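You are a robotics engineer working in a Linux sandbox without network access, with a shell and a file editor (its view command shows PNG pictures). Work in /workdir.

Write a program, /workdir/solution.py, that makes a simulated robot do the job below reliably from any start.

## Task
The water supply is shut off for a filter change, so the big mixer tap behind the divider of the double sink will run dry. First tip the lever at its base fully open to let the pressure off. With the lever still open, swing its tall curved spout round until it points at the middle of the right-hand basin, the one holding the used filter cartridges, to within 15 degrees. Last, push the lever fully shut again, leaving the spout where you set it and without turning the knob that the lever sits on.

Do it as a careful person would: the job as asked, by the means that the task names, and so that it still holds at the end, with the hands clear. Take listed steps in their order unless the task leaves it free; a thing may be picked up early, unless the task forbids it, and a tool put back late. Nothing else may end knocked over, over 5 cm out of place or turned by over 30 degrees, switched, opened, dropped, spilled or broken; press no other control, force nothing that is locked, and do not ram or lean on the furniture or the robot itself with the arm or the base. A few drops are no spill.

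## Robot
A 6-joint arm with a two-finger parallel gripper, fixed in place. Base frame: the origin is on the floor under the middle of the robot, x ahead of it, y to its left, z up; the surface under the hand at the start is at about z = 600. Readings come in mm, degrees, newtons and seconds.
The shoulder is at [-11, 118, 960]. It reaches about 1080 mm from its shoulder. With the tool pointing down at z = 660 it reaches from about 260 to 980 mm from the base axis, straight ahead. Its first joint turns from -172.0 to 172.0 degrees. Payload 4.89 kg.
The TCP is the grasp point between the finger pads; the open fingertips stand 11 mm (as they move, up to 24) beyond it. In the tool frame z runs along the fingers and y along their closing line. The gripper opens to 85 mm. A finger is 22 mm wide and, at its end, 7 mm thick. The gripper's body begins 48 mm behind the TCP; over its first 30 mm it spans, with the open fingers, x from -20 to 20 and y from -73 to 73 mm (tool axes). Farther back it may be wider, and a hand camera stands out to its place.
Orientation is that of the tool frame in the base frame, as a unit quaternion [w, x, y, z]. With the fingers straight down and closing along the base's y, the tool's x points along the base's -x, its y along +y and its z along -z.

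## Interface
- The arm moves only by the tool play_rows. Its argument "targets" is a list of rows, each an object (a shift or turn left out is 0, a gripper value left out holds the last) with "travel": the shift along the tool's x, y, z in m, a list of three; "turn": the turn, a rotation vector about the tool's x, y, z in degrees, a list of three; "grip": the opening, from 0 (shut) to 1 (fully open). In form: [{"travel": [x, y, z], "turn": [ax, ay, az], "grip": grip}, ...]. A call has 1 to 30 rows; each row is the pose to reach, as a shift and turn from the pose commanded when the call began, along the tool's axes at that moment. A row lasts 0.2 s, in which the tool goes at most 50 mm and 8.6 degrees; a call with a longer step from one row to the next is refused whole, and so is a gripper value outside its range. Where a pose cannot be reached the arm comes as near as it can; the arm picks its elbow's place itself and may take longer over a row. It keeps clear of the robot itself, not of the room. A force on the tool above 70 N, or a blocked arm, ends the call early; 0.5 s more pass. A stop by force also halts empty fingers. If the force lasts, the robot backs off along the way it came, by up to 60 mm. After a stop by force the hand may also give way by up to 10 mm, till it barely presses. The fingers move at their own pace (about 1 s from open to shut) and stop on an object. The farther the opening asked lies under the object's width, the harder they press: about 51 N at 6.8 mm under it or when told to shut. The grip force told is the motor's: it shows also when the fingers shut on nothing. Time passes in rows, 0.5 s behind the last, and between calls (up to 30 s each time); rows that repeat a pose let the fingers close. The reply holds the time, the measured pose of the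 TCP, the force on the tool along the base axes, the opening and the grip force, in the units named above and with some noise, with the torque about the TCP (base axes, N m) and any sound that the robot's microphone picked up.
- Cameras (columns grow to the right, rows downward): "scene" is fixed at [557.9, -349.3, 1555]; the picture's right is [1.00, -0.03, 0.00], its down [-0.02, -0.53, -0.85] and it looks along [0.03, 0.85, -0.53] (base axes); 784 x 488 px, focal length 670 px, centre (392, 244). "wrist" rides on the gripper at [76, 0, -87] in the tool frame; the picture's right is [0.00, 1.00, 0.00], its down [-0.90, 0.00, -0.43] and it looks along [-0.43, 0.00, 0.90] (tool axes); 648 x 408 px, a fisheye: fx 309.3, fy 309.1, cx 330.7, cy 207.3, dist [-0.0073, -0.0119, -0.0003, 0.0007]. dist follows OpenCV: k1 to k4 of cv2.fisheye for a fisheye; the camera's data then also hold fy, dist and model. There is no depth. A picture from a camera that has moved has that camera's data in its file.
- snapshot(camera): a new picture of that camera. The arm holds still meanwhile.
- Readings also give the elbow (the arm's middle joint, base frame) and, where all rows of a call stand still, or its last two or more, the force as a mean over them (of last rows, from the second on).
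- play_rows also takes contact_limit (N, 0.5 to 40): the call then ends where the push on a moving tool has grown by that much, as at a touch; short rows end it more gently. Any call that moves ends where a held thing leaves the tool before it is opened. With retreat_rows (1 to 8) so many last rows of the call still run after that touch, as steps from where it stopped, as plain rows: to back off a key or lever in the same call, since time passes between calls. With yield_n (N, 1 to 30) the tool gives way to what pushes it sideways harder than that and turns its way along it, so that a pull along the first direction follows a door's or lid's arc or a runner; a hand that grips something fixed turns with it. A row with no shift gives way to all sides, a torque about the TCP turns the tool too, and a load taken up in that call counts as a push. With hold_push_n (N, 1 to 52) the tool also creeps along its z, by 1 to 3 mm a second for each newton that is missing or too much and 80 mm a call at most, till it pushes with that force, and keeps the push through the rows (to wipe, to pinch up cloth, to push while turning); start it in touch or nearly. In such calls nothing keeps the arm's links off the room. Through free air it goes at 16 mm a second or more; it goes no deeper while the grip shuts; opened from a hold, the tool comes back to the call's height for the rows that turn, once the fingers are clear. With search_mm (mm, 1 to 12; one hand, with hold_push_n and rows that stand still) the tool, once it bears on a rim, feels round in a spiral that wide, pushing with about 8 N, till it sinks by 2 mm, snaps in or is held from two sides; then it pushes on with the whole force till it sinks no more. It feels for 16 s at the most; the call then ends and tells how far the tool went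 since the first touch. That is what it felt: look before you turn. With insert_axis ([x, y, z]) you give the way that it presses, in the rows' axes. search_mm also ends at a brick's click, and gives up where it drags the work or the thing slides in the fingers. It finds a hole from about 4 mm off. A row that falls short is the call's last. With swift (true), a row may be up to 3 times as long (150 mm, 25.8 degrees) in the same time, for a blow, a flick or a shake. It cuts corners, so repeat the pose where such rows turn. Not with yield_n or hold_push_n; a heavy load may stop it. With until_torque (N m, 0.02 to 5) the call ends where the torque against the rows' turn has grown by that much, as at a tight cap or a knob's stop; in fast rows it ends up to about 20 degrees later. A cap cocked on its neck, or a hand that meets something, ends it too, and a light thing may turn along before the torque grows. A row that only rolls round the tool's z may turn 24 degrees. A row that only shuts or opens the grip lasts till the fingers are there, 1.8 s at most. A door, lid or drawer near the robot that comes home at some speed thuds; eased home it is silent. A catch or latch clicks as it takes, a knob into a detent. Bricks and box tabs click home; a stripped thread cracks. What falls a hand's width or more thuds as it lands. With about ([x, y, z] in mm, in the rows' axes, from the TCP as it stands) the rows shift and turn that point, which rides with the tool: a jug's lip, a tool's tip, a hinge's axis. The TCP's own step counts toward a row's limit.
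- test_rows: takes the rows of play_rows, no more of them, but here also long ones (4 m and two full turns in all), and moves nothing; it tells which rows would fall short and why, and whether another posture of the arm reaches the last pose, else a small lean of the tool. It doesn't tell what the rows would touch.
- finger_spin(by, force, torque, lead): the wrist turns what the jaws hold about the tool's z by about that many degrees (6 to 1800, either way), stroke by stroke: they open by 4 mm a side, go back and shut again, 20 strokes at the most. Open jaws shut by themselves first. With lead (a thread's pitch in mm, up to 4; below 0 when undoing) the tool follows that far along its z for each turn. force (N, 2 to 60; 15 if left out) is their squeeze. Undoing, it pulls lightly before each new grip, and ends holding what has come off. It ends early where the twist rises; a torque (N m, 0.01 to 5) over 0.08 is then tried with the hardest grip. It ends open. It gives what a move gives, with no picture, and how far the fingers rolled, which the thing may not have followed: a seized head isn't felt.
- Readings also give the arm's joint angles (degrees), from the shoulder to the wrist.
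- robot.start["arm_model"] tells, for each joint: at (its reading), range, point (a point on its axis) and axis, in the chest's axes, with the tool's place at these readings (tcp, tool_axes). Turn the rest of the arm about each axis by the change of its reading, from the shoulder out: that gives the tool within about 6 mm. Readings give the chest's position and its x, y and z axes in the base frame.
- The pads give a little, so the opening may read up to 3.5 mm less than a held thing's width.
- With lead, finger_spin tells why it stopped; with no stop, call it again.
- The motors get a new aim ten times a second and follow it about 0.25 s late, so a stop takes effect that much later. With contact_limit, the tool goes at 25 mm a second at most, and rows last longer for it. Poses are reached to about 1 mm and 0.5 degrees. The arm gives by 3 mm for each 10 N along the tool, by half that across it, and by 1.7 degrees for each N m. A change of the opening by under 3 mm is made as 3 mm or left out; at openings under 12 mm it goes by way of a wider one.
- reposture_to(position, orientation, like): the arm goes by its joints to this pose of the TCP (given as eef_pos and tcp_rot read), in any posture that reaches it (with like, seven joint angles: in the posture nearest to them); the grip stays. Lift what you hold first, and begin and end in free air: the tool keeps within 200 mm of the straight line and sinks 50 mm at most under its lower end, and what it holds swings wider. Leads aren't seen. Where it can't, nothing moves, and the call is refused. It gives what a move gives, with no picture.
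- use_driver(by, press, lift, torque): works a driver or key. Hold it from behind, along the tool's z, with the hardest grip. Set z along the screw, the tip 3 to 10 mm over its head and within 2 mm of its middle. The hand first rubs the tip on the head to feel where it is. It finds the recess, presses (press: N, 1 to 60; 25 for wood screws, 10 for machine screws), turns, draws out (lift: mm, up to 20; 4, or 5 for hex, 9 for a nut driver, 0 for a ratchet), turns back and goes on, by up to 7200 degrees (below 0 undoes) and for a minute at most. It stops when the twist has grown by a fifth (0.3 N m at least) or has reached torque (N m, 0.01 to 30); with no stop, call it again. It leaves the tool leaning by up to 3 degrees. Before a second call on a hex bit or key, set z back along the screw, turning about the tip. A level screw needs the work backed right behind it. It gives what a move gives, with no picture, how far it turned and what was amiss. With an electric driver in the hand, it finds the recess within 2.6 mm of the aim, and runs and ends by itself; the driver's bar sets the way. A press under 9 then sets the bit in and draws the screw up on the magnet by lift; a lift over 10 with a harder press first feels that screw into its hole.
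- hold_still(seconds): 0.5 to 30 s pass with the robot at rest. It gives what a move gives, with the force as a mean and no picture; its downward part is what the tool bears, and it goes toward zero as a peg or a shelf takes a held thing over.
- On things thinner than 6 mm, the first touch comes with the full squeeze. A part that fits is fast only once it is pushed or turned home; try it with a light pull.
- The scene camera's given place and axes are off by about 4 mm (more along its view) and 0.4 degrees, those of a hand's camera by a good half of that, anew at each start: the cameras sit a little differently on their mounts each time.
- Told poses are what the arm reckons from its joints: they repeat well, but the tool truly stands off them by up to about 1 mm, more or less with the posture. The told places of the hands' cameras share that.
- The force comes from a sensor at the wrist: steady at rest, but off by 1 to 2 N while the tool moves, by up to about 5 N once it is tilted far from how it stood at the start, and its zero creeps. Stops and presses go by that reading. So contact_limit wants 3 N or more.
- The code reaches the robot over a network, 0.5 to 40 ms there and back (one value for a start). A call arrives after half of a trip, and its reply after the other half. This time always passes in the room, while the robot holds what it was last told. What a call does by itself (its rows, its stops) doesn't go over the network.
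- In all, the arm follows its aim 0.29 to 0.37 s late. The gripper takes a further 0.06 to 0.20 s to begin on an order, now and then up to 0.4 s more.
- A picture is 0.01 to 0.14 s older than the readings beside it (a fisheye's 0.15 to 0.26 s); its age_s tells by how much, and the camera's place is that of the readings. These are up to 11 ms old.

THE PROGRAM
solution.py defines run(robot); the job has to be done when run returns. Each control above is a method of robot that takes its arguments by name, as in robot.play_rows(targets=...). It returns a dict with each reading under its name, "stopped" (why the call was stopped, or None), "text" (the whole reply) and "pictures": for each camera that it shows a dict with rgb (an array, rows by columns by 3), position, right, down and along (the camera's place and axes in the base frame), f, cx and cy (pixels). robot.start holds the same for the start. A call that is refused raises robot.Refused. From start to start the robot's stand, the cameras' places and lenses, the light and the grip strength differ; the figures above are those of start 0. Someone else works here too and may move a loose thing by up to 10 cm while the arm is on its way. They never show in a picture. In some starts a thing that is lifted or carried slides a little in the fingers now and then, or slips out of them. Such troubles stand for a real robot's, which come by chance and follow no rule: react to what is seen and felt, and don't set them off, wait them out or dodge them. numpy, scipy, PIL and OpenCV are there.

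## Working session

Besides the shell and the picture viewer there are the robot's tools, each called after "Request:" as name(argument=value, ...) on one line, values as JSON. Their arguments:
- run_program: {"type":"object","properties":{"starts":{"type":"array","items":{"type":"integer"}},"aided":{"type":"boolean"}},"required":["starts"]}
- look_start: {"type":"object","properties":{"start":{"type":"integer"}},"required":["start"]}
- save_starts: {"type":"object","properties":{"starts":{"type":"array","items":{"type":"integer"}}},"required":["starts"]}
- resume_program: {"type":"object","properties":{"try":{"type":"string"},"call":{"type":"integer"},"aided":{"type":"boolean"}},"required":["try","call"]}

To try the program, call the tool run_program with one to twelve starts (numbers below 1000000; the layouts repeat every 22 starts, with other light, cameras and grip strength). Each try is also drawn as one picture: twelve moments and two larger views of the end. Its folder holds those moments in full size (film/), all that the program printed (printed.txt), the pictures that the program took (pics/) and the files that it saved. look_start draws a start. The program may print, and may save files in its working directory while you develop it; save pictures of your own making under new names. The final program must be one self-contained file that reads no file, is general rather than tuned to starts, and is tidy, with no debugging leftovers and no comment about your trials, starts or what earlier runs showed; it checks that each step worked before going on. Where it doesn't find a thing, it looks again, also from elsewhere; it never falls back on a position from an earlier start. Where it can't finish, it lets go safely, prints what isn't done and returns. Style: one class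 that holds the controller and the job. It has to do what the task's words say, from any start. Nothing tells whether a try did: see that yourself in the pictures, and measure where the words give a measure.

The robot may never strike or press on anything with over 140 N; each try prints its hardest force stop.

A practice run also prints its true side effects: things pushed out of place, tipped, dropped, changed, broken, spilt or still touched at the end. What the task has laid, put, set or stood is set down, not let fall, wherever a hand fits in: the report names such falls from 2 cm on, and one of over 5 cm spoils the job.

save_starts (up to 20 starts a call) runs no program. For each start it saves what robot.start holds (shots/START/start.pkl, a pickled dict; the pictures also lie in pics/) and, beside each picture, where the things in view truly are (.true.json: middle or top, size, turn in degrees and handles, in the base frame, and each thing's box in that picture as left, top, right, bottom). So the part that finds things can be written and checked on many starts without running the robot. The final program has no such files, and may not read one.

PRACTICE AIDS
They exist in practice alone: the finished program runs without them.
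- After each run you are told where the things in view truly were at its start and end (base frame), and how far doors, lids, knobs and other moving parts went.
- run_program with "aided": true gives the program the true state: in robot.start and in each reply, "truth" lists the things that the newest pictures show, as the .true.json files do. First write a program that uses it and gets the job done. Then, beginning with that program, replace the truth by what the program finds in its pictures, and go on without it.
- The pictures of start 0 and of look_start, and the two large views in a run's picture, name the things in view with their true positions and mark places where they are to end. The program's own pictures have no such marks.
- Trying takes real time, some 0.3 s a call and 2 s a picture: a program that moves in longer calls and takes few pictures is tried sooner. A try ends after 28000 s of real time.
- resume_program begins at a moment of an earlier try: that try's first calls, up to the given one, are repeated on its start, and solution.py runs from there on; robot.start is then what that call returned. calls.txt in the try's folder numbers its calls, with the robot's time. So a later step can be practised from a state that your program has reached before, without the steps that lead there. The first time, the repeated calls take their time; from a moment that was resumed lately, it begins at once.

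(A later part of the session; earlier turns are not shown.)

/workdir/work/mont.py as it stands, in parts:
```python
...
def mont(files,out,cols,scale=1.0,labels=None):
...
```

View /workdir/work/lev.png

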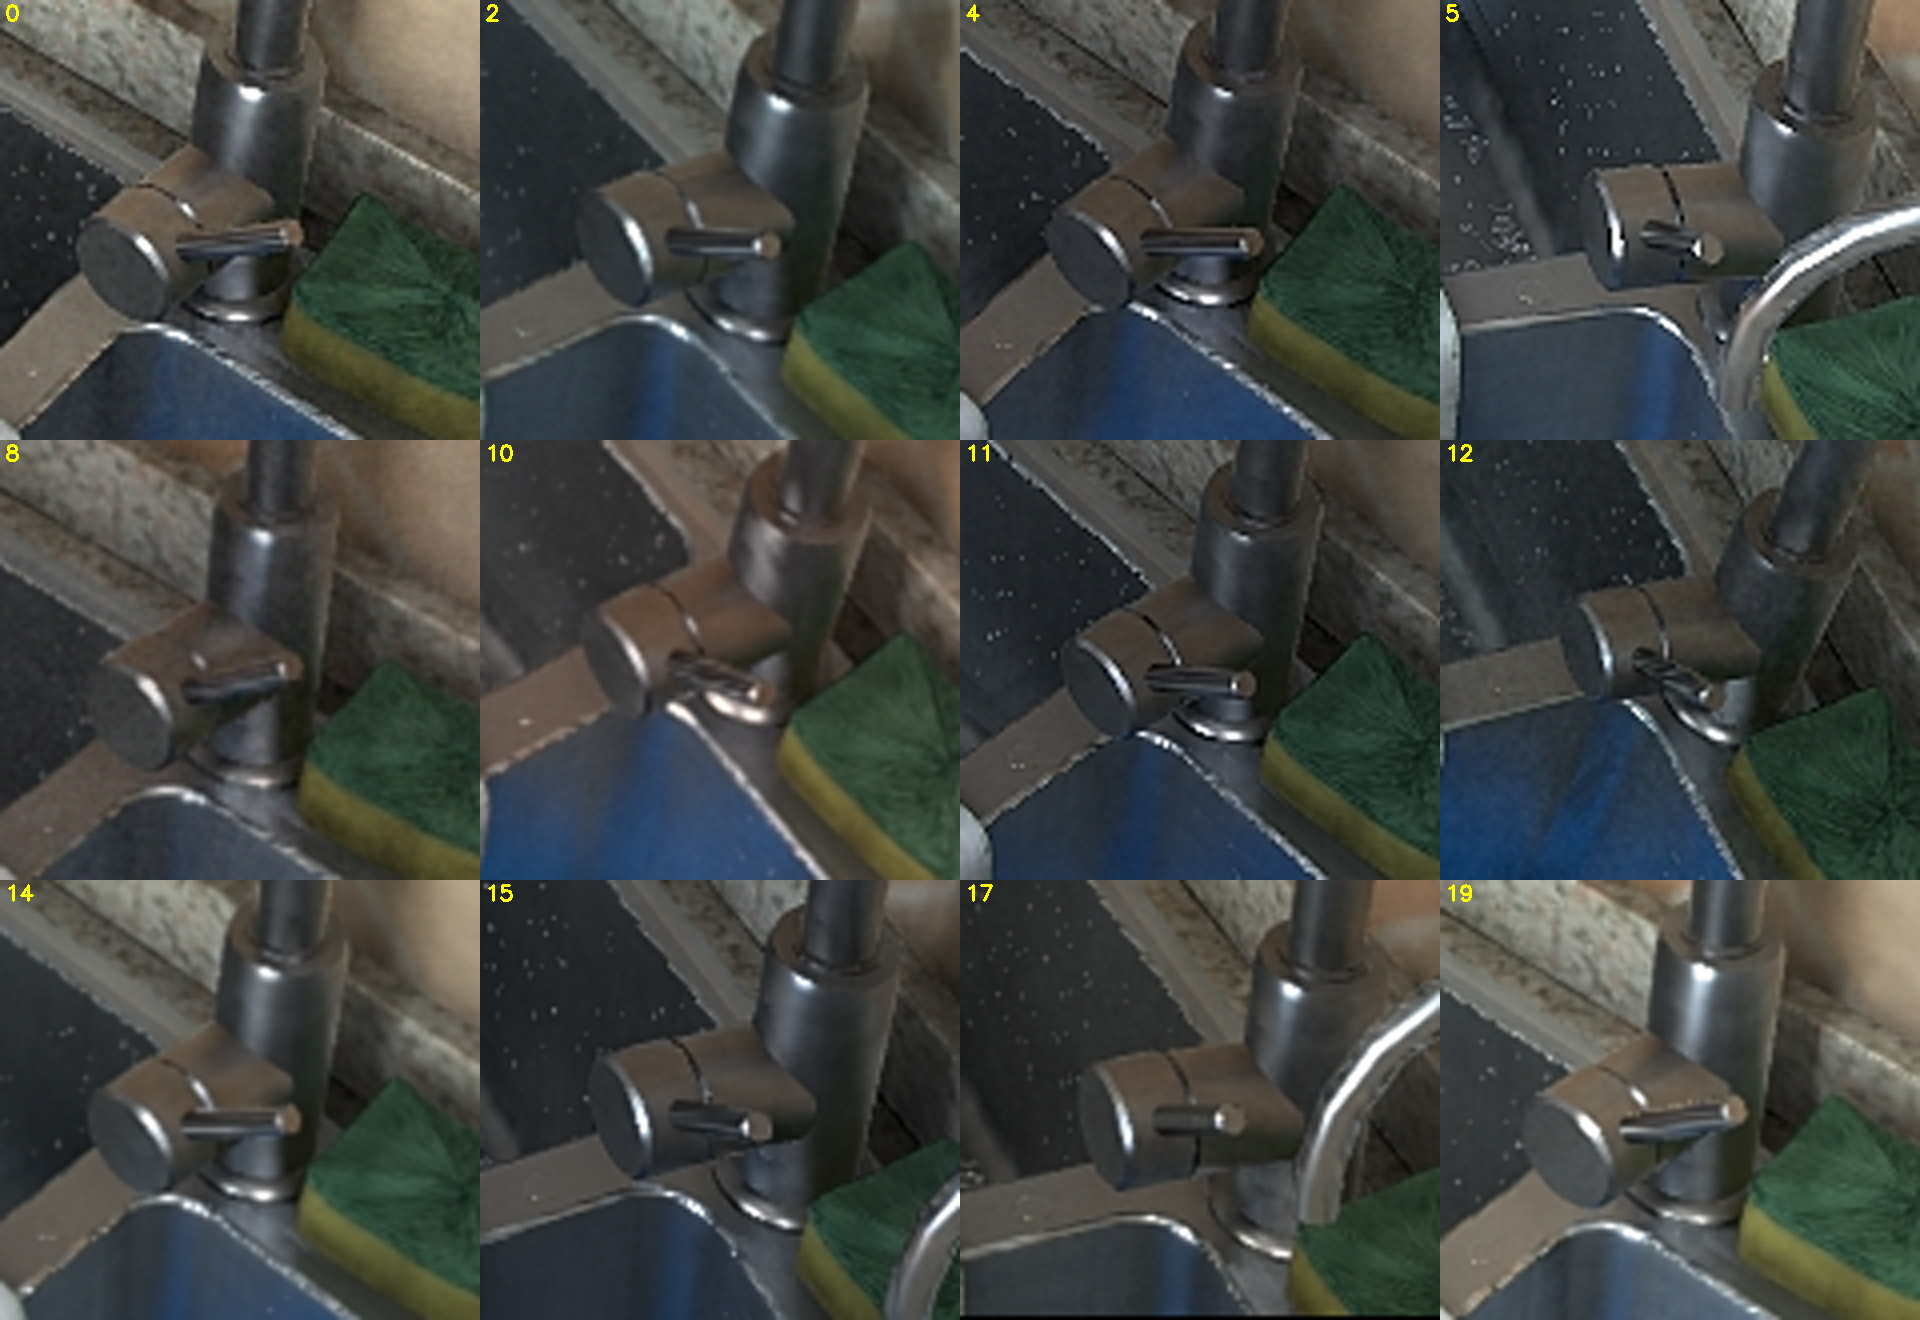

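```bash
cd /workdir; python3 -c "
import pickle,json,numpy as np
for i in range(26):
    d=pickle.load(open(f'shots/{i}/start.pkl','rb'))
    s=d['pictures']['scene'];w=d['pictures']['wrist']
    print(i,d['eef_pos'],d['joint angles'],s['position'],s['f'],w['f'])
    T={}
    for c in ['scene','wrist']:
      t=json.load(open(f'shots/{i}/pics/000_{c}.true.json'))
      for th in t['things']: T.setdefault(th['name'],{}).update(th)
    print('   ',*[(th['name'],th.get('handles'),th.get('axis'),th.get('pivot'),th.get('now')) if 'pivot' in th else th for th in T.values()])
"
```

```text
0 [320.5, 313.5, 1255.5] [31.0, -12.0, 0.0, 83.9, 72.0, 89.9, 30.9] [ 557.9 -349.3 1555. ] 670.4 309.3
    ('mixer lever', [[786.0, 297.0, 883.0]], [0.47, -0.47, -0.75], [757.0, 326.0, 846.0], 0.0) ('mixer spout', [[597.0, 357.0, 1080.0]], [0.0, 0.0, 1.0], [802.0, 367.0, 900.0], 0.0)
1 [424.4, -139.7, 1299.5] [-41.0, -12.1, 0.0, 77.0, 65.0, 90.0, -41.1] [1067.4 -213.  1521.3] 626.5 309.3
    ('mixer lever', [[715.0, 297.0, 883.0]], [0.47, -0.47, -0.75], [686.0, 326.0, 846.0], 0.0) ('mixer spout', [[527.0, 357.0, 1080.0]], [0.0, 0.0, 1.0], [731.0, 367.0, 900.0], 0.0)
2 [348.0, -172.5, 1305.4] [-54.5, -18.9, 0.0, 80.7, 61.8, 90.0, -54.4] [-381.  -733.5 1565.7] 670.4 309.3
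    ('mixer lever', [[297.0, -786.0, 883.0]], [-0.47, -0.47, -0.75], [326.0, -757.0, 846.0], 0.0) ('mixer spout', [[357.0, -597.0, 1080.0]], [0.0, 0.0, 1.0], [366.0, -802.0, 900.0], 0.0)
3 [388.5, 10.0, 1290.0] [-22.4, -20.8, 0.0, 84.4, 63.6, 90.0, -22.6] [1058.4  -48.7 1658.2] 590.5 309.3
    ('mixer lever', [[786.0, 297.0, 883.0]], [0.47, -0.47, -0.75], [757.0, 326.0, 846.0], 0.0) ('mixer spout', [[597.0, 357.0, 1080.0]], [0.0, 0.0, 1.0], [802.0, 367.0, 900.0], 0.0)
4 [191.6, 434.2, 1230.5] [56.0, -6.5, 0.0, 83.2, 76.8, 90.0, 56.0] [ 529.4 -305.2 1626.1] 670.4 309.3
    ('mixer lever', [[716.0, 297.0, 883.0]], [0.47, -0.47, -0.75], [687.0, 326.0, 846.0], 0.0) ('mixer spout', [[527.0, 357.0, 1080.0]], [0.0, 0.0, 1.0], [731.0, 366.0, 900.0], 0.0) {'name': 'new scouring sponge', 'centre': [71.0, 481.0, 807.0], 'corners': [[93.0, 533.0, 801.0], [14.0, 477.0, 803.0], [48.0, 429.0, 803.0], [127.0, 484.0, 801.0]], 'top_z': 824.0, 'box': [325, 12, 394, 82]}
5 [336.3, -193.6, 1318.0] [-58.4, -17.8, 0.0, 77.9, 60.1, 90.0, -58.4] [-301.2 -947.  1532.6] 616.0 309.3
    ('mixer lever', [[297.0, -786.0, 883.0]], [-0.47, -0.47, -0.75], [326.0, -757.0, 846.0], 0.0) ('mixer spout', [[357.0, -597.0, 1080.0]], [0.0, 0.0, 1.0], [366.0, -802.0, 900.0], 0.0)
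6 [524.3, -28.3, 1244.8] [-20.3, -4.5, 0.0, 79.3, 74.8, 89.9, -20.2] [1020.4  -26.6 1677.7] 578.3 309.3
    ('mixer lever', [[786.0, 297.0, 883.0]], [0.47, -0.47, -0.75], [757.0, 326.0, 846.0], 0.0) ('mixer spout', [[597.0, 357.0, 1080.0]], [0.0, 0.0, 1.0], [802.0, 367.0, 900.0], 0.0)
7 [486.9, 268.2, 1223.7] [16.7, 0.3, 0.0, 77.9, 78.2, 90.0, 16.7] [ 662.9 -665.9 1698.1] 670.4 309.3
    ('mixer lever', [[715.0, 297.0, 883.0]], [0.47, -0.47, -0.75], [686.0, 326.0, 846.0], 0.0) ('mixer spout', [[527.0, 357.0, 1080.0]], [0.0, 0.0, 1.0], [731.0, 367.0, 900.0], 0.0) ('mixer heat knob', [[684.0, 323.0, 846.0]], [-0.71, -0.71, 0.0], [686.0, 326.0, 846.0], -0.0)
8 [95.1, -464.8, 1189.9] [-102.4, -5.7, 0.0, 88.5, 82.8, 90.0, -102.4] [-413.9 -628.  1488.5] 670.4 309.3
    ('mixer lever', [[297.0, -786.0, 883.0]], [-0.47, -0.47, -0.75], [326.0, -757.0, 846.0], 0.0) ('mixer spout', [[357.0, -597.0, 1080.0]], [0.0, 0.0, 1.0], [366.0, -802.0, 900.0], 0.0)
9 [473.2, -23.1, 1236.7] [-22.1, -11.8, 0.0, 86.6, 74.9, 90.0, -22.1] [ 502.4 -418.2 1566.1] 670.4 309.3
    ('mixer lever', [[786.0, 297.0, 883.0]], [0.47, -0.47, -0.75], [757.0, 326.0, 846.0], 0.0) ('mixer spout', [[598.0, 357.0, 1080.0]], [0.0, 0.0, 1.0], [802.0, 366.0, 900.0], 0.0)
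10 [356.6, 274.6, 1218.3] [23.4, -13.7, 0.0, 90.8, 77.1, 90.0, 23.4] [ 638.1 -216.3 1679.2] 670.4 309.3
    ('mixer lever', [[716.0, 297.0, 883.0]], [0.47, -0.47, -0.75], [687.0, 326.0, 846.0], 0.0) ('mixer spout', [[527.0, 357.0, 1080.0]], [0.0, 0.0, 1.0], [731.0, 366.0, 900.0], 0.0)
11 [-43.3, -558.8, 1237.2] [-114.1, 9.9, 0.0, 65.2, 75.1, 90.0, -114.1] [-304.3 -703.4 1642.1] 670.4 309.3
    ('mixer lever', [[297.0, -786.0, 883.0]], [-0.47, -0.47, -0.75], [326.0, -757.0, 846.0], 0.0) ('mixer spout', [[357.0, -597.0, 1080.0]], [0.0, 0.0, 1.0], [366.0, -802.0, 900.0], 0.0)
12 [441.6, -174.7, 1261.8] [-43.2, -10.1, 0.0, 81.5, 71.5, 90.0, -43.3] [ 768.3 -305.6 1737.7] 670.4 309.3
    ('mixer lever', [[786.0, 297.0, 883.0]], [0.47, -0.47, -0.75], [757.0, 326.0, 846.0], 0.0) ('mixer spout', [[597.0, 357.0, 1080.0]], [0.0, 0.0, 1.0], [802.0, 367.0, 900.0], 0.0)
13 [275.7, 386.2, 1258.5] [43.2, -7.1, 0.0, 79.5, 72.5, 90.0, 43.2] [ 960.2  -85.9 1609.3] 587.7 309.3
    ('mixer lever', [[715.0, 297.0, 883.0]], [0.47, -0.47, -0.75], [686.0, 326.0, 846.0], 0.0) ('mixer spout', [[527.0, 357.0, 1080.0]], [0.0, 0.0, 1.0], [731.0, 367.0, 900.0], 0.0)
14 [226.3, -440.9, 1234.6] [-85.9, -4.0, 0.0, 80.3, 76.4, 90.0, -85.9] [-328.7 -655.5 1574.8] 670.4 309.3
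    ('mixer lever', [[297.0, -786.0, 883.0]], [-0.47, -0.47, -0.75], [326.0, -757.0, 846.0], 0.0) ('mixer spout', [[357.0, -597.0, 1080.0]], [0.0, 0.0, 1.0], [366.0, -802.0, 900.0], 0.0)
15 [535.1, 166.2, 1209.7] [3.8, -0.1, 0.0, 80.3, 80.2, 90.0, 3.8] [ 774.2 -307.1 1542.3] 670.4 309.3
    ('mixer lever', [[715.0, 297.0, 883.0]], [0.47, -0.47, -0.75], [686.0, 326.0, 846.0], 0.0) ('mixer spout', [[527.0, 357.0, 1080.0]], [0.0, 0.0, 1.0], [731.0, 367.0, 900.0], 0.0) ('mixer heat knob', [[684.0, 323.0, 846.0]], [-0.71, -0.71, 0.0], [686.0, 326.0, 846.0], -0.0)
16 [216.6, -421.9, 1306.2] [-86.9, -3.6, 0.0, 68.8, 65.2, 90.0, -87.0] [-230.1 -996.7 1519.8] 626.9 309.3
    ('mixer lever', [[297.0, -786.0, 883.0]], [-0.47, -0.47, -0.75], [326.0, -757.0, 846.0], 0.0) ('mixer spout', [[357.0, -598.0, 1080.0]], [0.0, 0.0, 1.0], [366.0, -802.0, 900.0], 0.0)
17 [373.3, 292.4, 1246.5] [24.8, -9.4, 0.0, 83.2, 73.8, 90.0, 24.8] [ 845.3 -330.3 1460.6] 650.1 309.3
    ('mixer lever', [[716.0, 297.0, 883.0]], [0.47, -0.47, -0.75], [687.0, 326.0, 846.0], 0.0) ('mixer spout', [[527.0, 357.0, 1080.0]], [0.0, 0.0, 1.0], [731.0, 366.0, 900.0], 0.0)
18 [501.0, 41.1, 1229.5] [-12.3, -8.0, 0.0, 84.6, 76.6, 90.0, -12.2] [-500.9 -638.5 2013.4] 670.4 309.3
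    ('mixer lever', [[297.0, -786.0, 883.0]], [-0.47, -0.47, -0.75], [326.0, -757.0, 846.0], 0.0) ('mixer spout', [[357.0, -598.0, 1080.0]], [0.0, 0.0, 1.0], [366.0, -802.0, 900.0], 0.0)
19 [467.1, 82.9, 1260.1] [-7.3, -10.7, 0.0, 82.2, 71.6, 90.0, -7.4] [ 555.8 -388.3 1496.3] 670.4 309.3
    ('mixer lever', [[715.0, 297.0, 883.0]], [0.47, -0.47, -0.75], [686.0, 326.0, 846.0], 0.0) ('mixer spout', [[527.0, 357.0, 1080.0]], [0.0, 0.0, 1.0], [731.0, 367.0, 900.0], 0.0)
20 [67.1, -497.0, 1220.8] [-104.8, -0.8, 0.0, 79.4, 78.7, 90.0, -104.8] [-569.3 -679.4 1853.3] 670.4 309.3
    ('mixer lever', [[297.0, -786.0, 883.0]], [-0.47, -0.47, -0.75], [326.0, -757.0, 846.0], 0.0) ('mixer spout', [[357.0, -597.0, 1080.0]], [0.0, 0.0, 1.0], [366.0, -802.0, 900.0], 0.0)
21 [353.5, -316.8, 1286.4] [-65.2, -7.2, 0.0, 75.2, 68.1, 90.1, -65.3] [-240.7 -658.4 1672.8] 670.4 309.3
    ('mixer lever', [[297.0, -786.0, 883.0]], [-0.47, -0.47, -0.75], [326.0, -757.0, 846.0], 0.0) ('mixer spout', [[357.0, -598.0, 1080.0]], [0.0, 0.0, 1.0], [366.0, -802.0, 900.0], 0.0) ('right wall cupboard door', [[618.0, -302.0, 1480.0]], [0.0, 0.0, 1.0], [450.0, -505.0, 1660.0], 0.0)
22 [510.0, -232.1, 1216.2] [-42.6, 0.5, 0.0, 78.7, 79.1, 90.2, -42.5] [1435.6 -158.  1829.1] 670.4 309.3
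    ('mixer lever', [[786.0, 297.0, 883.0]], [0.47, -0.47, -0.75], [757.0, 326.0, 846.0], 0.0) ('mixer spout', [[597.0, 357.0, 1080.0]], [0.0, 0.0, 1.0], [802.0, 367.0, 900.0], 0.0)
23 [355.2, 325.4, 1255.4] [30.0, -7.6, 0.0, 80.3, 72.8, 89.9, 29.9] [ 989.1  -92.1 1585.4] 604.6 309.3
    ('mixer lever', [[715.0, 297.0, 883.0]], [0.47, -0.47, -0.75], [686.0, 326.0, 846.0], 0.0) ('mixer spout', [[527.0, 357.0, 1080.0]], [0.0, 0.0, 1.0], [731.0, 367.0, 900.0], 0.0)
24 [99.5, -485.5, 1222.6] [-101.3, -2.1, 0.0, 80.3, 78.2, 90.0, -101.3] [-324.9 -567.  1594.4] 670.4 309.3
    ('mixer lever', [[297.0, -786.0, 883.0]], [-0.47, -0.47, -0.75], [326.0, -757.0, 846.0], 0.0) ('mixer spout', [[357.0, -597.0, 1080.0]], [0.0, 0.0, 1.0], [366.0, -802.0, 900.0], 0.0)
25 [326.8, 343.9, 1261.0] [34.2, -7.9, 0.0, 79.8, 71.9, 89.9, 34.2] [ 983.   -46.1 1673.6] 585.2 309.3
    ('mixer lever', [[786.0, 297.0, 883.0]], [0.47, -0.47, -0.75], [757.0, 326.0, 846.0], 0.0) ('mixer spout', [[597.0, 357.0, 1080.0]], [0.0, 0.0, 1.0], [802.0, 367.0, 900.0], 0.0)
```

```bash
cd /workdir/work; cat > lib.py <<'E'
import numpy as np, cv2, json, pickle
from scipy.spatial.transform import Rotation as Rot
def project(p, P):
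    P=np.asarray(P,float); d=P-np.asarray(p['position'],float)
    x=d@np.asarray(p['right']); y=d@np.asarray(p['down']); z=d@np.asarray(p['along'])
    if p.get('model')=='fisheye':
        r=np.hypot(x,y)+1e-9; t=np.arctan2(r,z); k=p['dist']; t2=t*t
        td=t*(1+t2*(k[0]+t2*(k[1]+t2*(k[2]+t2*k[3]))))
        u=p['cx']+p['f']*td*x/r; v=p['cy']+p['fy']*td*y/r
        bad=t>1.25
    else:
        zz=np.maximum(z,1e-3); u=p['cx']+p['f']*x/zz; v=p['cy']+p['f']*y/zz; bad=z<1
    return np.stack([np.where(bad,-1e4,u),np.where(bad,-1e4,v)],-1)
def load(i): return pickle.load(open(f'/workdir/shots/{i}/start.pkl','rb'))
def truth(i):
    T={}
    for c in ['scene','wrist']:
        for th in json.load(open(f'/workdir/shots/{i}/pics/000_{c}.true.json'))['things']: T.setdefault(th['name'],{}).update(th)
    return T
def frame(T):
    """origin on the spout axis at floor; columns: front, right, up"""
    a=np.array(T['mixer lever']['axis']); r=np.array([a[0],a[1],0]); r/=np.linalg.norm(r)
    f=np.cross(r,[0,0,1]); o=np.array(T['mixer spout']['pivot'],float); o[2]=0
    return o,np.stack([f,r,[0,0,1]],1)
def rect(p,o,R,z,f0=-150,f1=650,r0=-650,r1=650,s=1.0):
    F,Rr=np.meshgrid(np.arange(f0,f1,s),np.arange(r0,r1,s),indexing='ij')
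    P=o+np.stack([F,Rr,np.full_like(F,z,dtype=float)],-1)@R.T
    uv=project(p,P).astype(np.float32)
    return cv2.remap(p['rgb'][...,::-1],uv[...,0],uv[...,1],cv2.INTER_CUBIC)
E
python3 -c "
from lib import *; from mont import mont
ims=[]
for i,c in [(8,'wrist'),(6,'wrist'),(18,'scene'),(7,'wrist')]:
    d=load(i);o,R=frame(truth(i))
    im=rect(d['pictures'][c],o,R,802,-150,600,-500,500)
    for k in range(0,1000,100): cv2.line(im,(k,0),(k,12),(0,255,255),1); cv2.putText(im,str(k-500),(k+2,24),0,0.4,(0,255,255),1)
    for k in range(50,750,100): cv2.line(im,(0,k),(12,k),(0,255,255),1); cv2.putText(im,str(k-150),(14,k+4),0,0.4,(0,255,255),1)
    cv2.drawMarker(im,(500,150),(0,0,255))
    ims.append(im)
mont(ims,'rect.png',2)
"
```

```text
(no output)
```

View /workdir/work/rect.png

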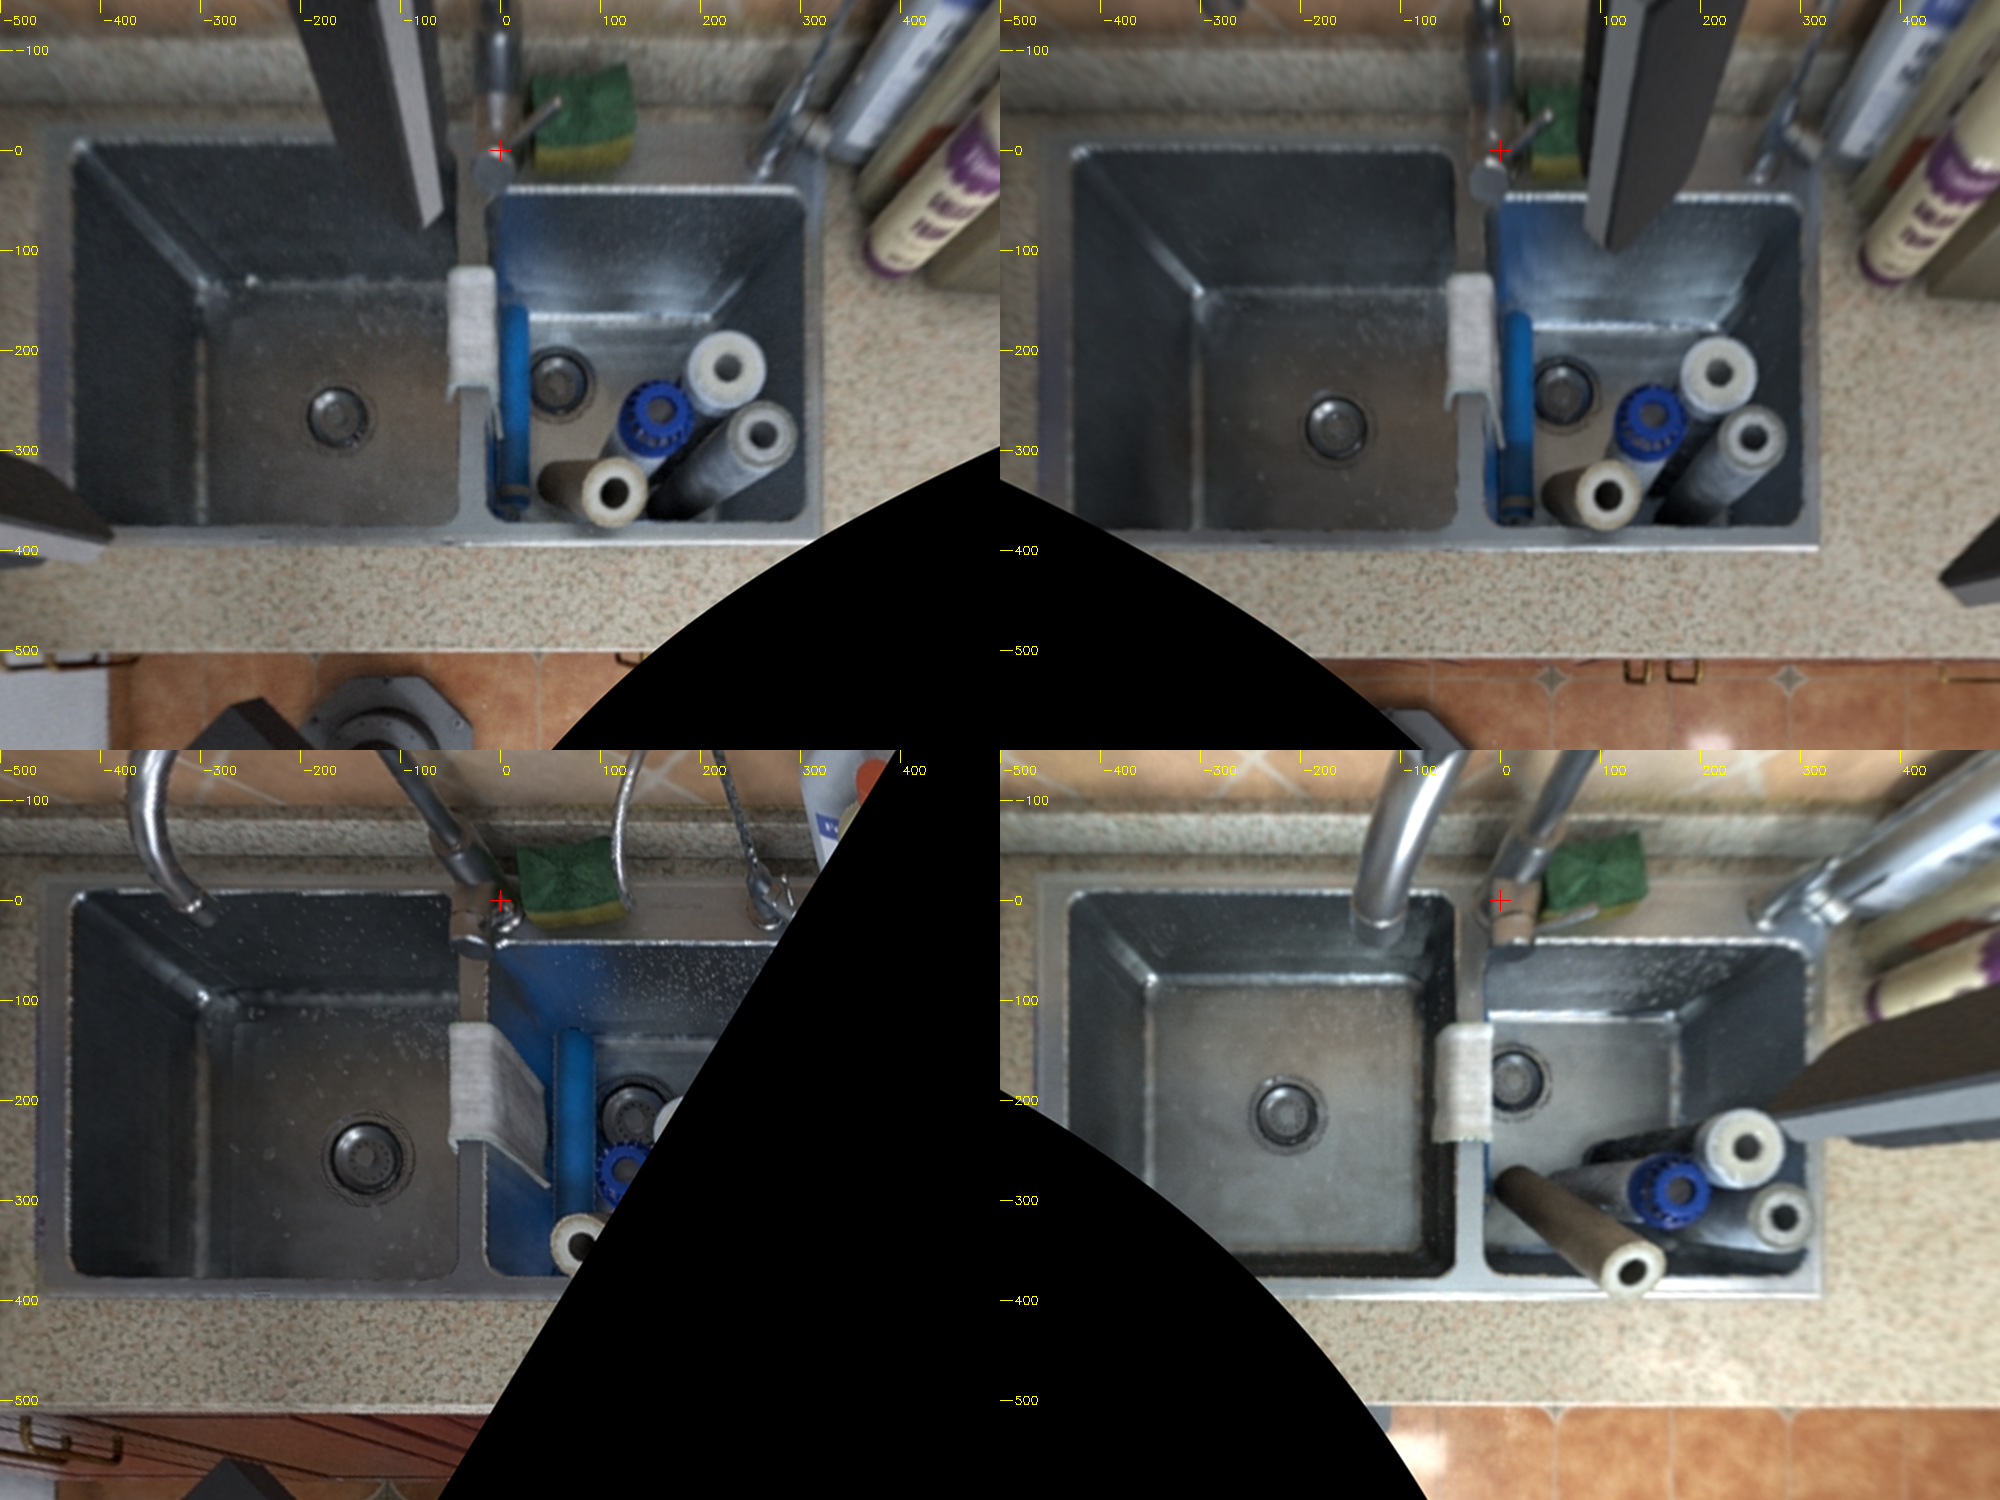

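```bash
cd /workdir/work; cat > ov0.py <<'E'
from lib import *; from mont import mont
def arch(ang,R=102.5,z0=1090,zend=1060,zb=900):
    t=np.linspace(0,np.pi,30)
    s=np.r_[0,R-R*np.cos(t),2*R]; z=np.r_[zb,z0+R*np.sin(t),zend]
    a=np.radians(ang)
    return np.stack([s*np.cos(a),s*np.sin(a),z],1)
ims=[]
for i in [0,7,18,20,22,5]:
    d=load(i);o,R=frame(truth(i)); p=d['pictures']['scene']; im=p['rgb'][...,::-1].copy()
    def line(P,c=(0,255,0)):
        cv2.polylines(im,[(project(p,o+np.array(P,float)@R.T)*16).astype(np.int32)],False,c,1,cv2.LINE_AA,4)
    line(arch(-42.2))
    line(arch(-45,70,990,960,800)+[0,280,0],(255,0,0))
    line([[150,-269,1600],[150,-269,1420],[-60,-269,1420],[-60,-269,1600]],(0,255,255))
    line([[150,-269,1420],[150,-700,1420]],(0,255,255))
    line([[-60,-900,802],[-60,500,802]],(0,0,255))
    ims.append(im)
mont(ims,'ov.png',2,1.25)
E
python3 ov0.py
```

```text
(no output)
```

View /workdir/work/ov.png

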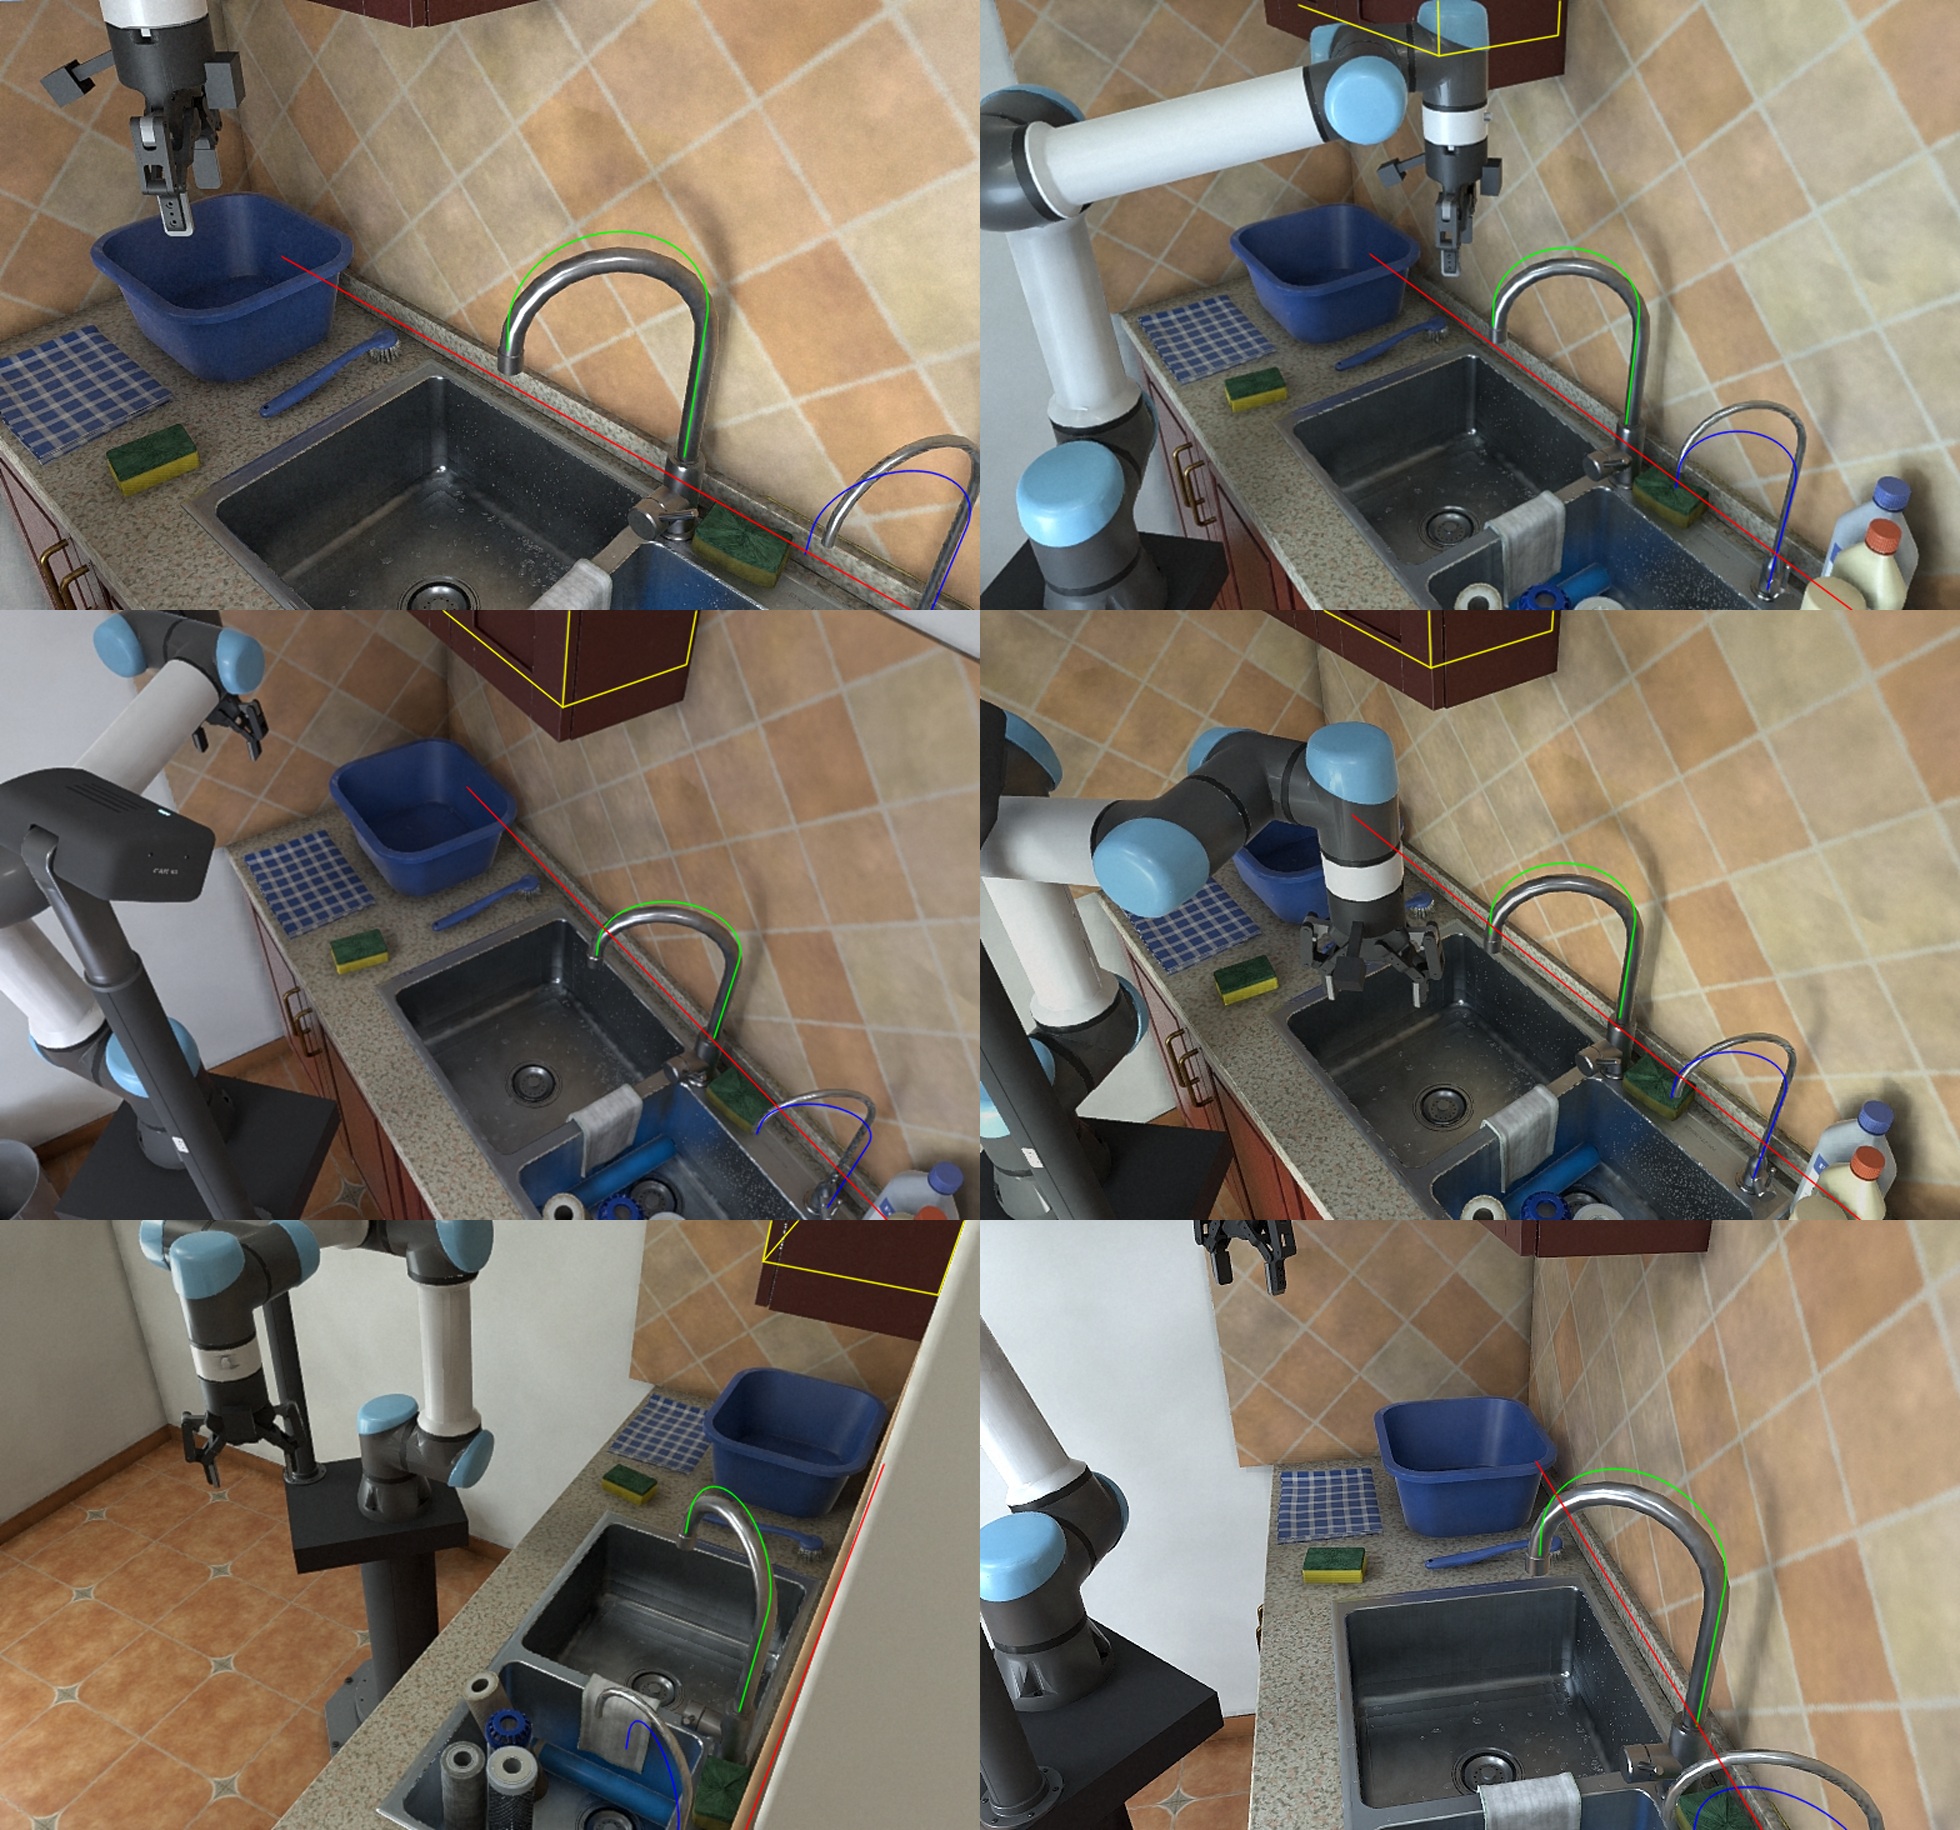

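```bash
cd /workdir/work; cat > base.py <<'E'
import pickle
import numpy as np
from scipy.spatial.transform import Rotation as Rot

CAM_AT = np.array([76.0, 0.0, -87.0])
CAM_TILT = np.radians(25.4)
def unit(v):
    v=np.asarray(v,float); return v/np.linalg.norm(v)
class Base:
    def __init__(s, robot):
        s.robot=robot; s.last=robot.start; s.shots=[]
        T={t['name']:t for t in s.things(robot.start)}
        a=np.array(T['mixer lever']['axis']); r=unit([a[0],a[1],0])
        f=np.cross(r,[0,0,1]); o=np.array(T['mixer spout']['pivot'],float); o[2]=0
        s.o=o; s.F=np.stack([f,r,[0,0,1]],1)
        s.keep(robot.start)
    def things(s,rep):
        t=rep.get('truth') or []
        return t['things'] if isinstance(t,dict) else t
    def keep(s,rep):
        for n,p in rep.get('pictures',{}).items():
            s.shots.append(dict(p,name=n,eef=rep.get('eef_pos'),rot=rep.get('tcp_rot'),truth=rep.get('truth'),gap=rep.get('finger_gap')))
    def pose(s):
        q=s.last['tcp_rot']
        R=Rot.from_quat([q[1],q[2],q[3],q[0]]).as_matrix()
        return s.F.T@(np.array(s.last['eef_pos'])-s.o), s.F.T@R
    def rows(s,poses,grip=None):
        p0,R0=s.pose(); out=[]
        for p,R in poses:
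            row={'travel':(R0.T@(p-p0)/1000).tolist(),'turn':Rot.from_matrix(R0.T@R).as_rotvec(degrees=True).tolist()}
            if grip is not None: row['grip']=grip
            out.append(row)
        return out
    def play(s,poses,grip=None,**k):
        s.last=s.robot.play_rows(targets=s.rows(poses,grip),**k)
        return s.last
    def move(s,p,R,grip=None,step=40,turn=7,**k):
        p=np.asarray(p,float)
        for _ in range(4):
            p0,R0=s.pose(); w=Rot.from_matrix(R0.T@R).as_rotvec()
            n=int(max(1,np.ceil(np.linalg.norm(p-p0)/step),np.ceil(np.degrees(np.linalg.norm(w))/turn)))
            P=[(p0+(p-p0)*i/n,R0@Rot.from_rotvec(w*i/n).as_matrix()) for i in range(1,min(n,29)+1)]
            rep=s.play(P+P[-1:],grip,**k)
            if rep['stopped'] or n<=29: break
        pn,Rn=s.pose()
        print('move',p.round(1),'err',(pn-p).round(1),np.degrees(np.linalg.norm(Rot.from_matrix(Rn.T@R).as_rotvec())).round(2),rep['stopped'],rep['joint angles'],'F',(s.F.T@rep['wrist_force']).round(1),list(rep['pictures']))
        return rep
    def view(s,cam,target,lift=8):
        cam=np.asarray(cam,float); d=unit(np.asarray(target,float)-cam)
        y=unit(np.cross([0,0,-1],d))
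        x=np.cross(y,d); R=np.stack([x,y,d],1)
        if R[2,0]>0: R=R*[-1,-1,1]
        R=R@Rot.from_rotvec([0,CAM_TILT-np.radians(lift),0]).as_matrix()
        return cam-R@CAM_AT,R
    def snap(s,c='wrist'):
        rep=s.robot.snapshot(camera=c)
        s.keep(dict(s.last,**rep)); return rep
    def save(s):
        pickle.dump(dict(o=s.o,F=s.F,shots=s.shots,start={k:v for k,v in s.robot.start.items() if k!='pictures'}),open('shots.pkl','wb'))
E
cat > explore.py <<'E'

def run(robot):
    s=Base(robot)
    p,R=s.pose()
    s.move([max(p[0],330),p[1],max(p[2],1230)],R)
    for cam,t in [((430,-40,1300),(120,-40,900)),((450,120,1150),(80,-20,960)),((430,-200,1100),(80,0,940)),((300,-80,960),(50,10,860)),((260,0,1000),(50,10,860)),((240,90,1030),(50,10,860)),((290,150,980),(50,10,860)),((200,60,1100),(50,10,860)),((350,60,1250),(150,100,800))]:
        s.move(*s.view(cam,t)); rep=s.snap()
    print(rep['text']); print(rep.keys()); print(s.last['text'])
    s.save()
E
cat base.py explore.py > ../solution.py
python3 - <<'E'
from base import *
b=Base.__new__(Base)
for cam,t in [((430,-40,1300),(120,-40,900)),((450,120,1150),(80,-20,960)),((430,-200,1100),(80,0,940)),((300,-80,960),(50,10,860)),((260,0,1000),(50,10,860)),((240,90,1030),(50,10,860)),((290,150,980),(50,10,860)),((200,60,1100),(50,10,860)),((350,60,1250),(150,100,800))]:
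    p,R=b.view(cam,t); print(p.round(), R[:,2].round(2),R[:,0].round(2),(p-242*R[:,2]).round(), np.linalg.det(R).round(2))
E
```

```text
[ 328.  -40. 1245.] [-0.35  0.   -0.94] [ 0.94  0.   -0.35] [ 413.  -40. 1472.] 1.0
[ 342.   79. 1146.] [-0.68 -0.26 -0.68] [ 0.64  0.24 -0.73] [ 507.  142. 1311.] 1.0
[ 330. -143. 1104.] [-0.67  0.39 -0.63] [ 0.55 -0.31 -0.78] [ 493. -236. 1257.] 1.0
[191. -41. 966.] [-0.74  0.27 -0.62] [ 0.58 -0.21 -0.79] [ 371. -106. 1115.] 1.0
[146.   5. 980.] [-0.63  0.03 -0.78] [ 0.78 -0.04 -0.63] [ 298.   -2. 1168.] 1.0
[138.  47. 999.] [-0.5  -0.21 -0.84] [ 0.77  0.33 -0.55] [ 259.   98. 1201.] 1.0
[190.  92. 981.] [-0.65 -0.38 -0.65] [ 0.56  0.33 -0.76] [ 349.  184. 1139.] 1.0
[ 108.   29. 1037.] [-0.26 -0.09 -0.96] [ 0.91  0.3  -0.28] [ 171.   50. 1270.] 1.0
[ 266.   77. 1173.] [-0.12  0.02 -0.99] [ 0.97 -0.19 -0.12] [ 295.   71. 1413.] 1.0
```

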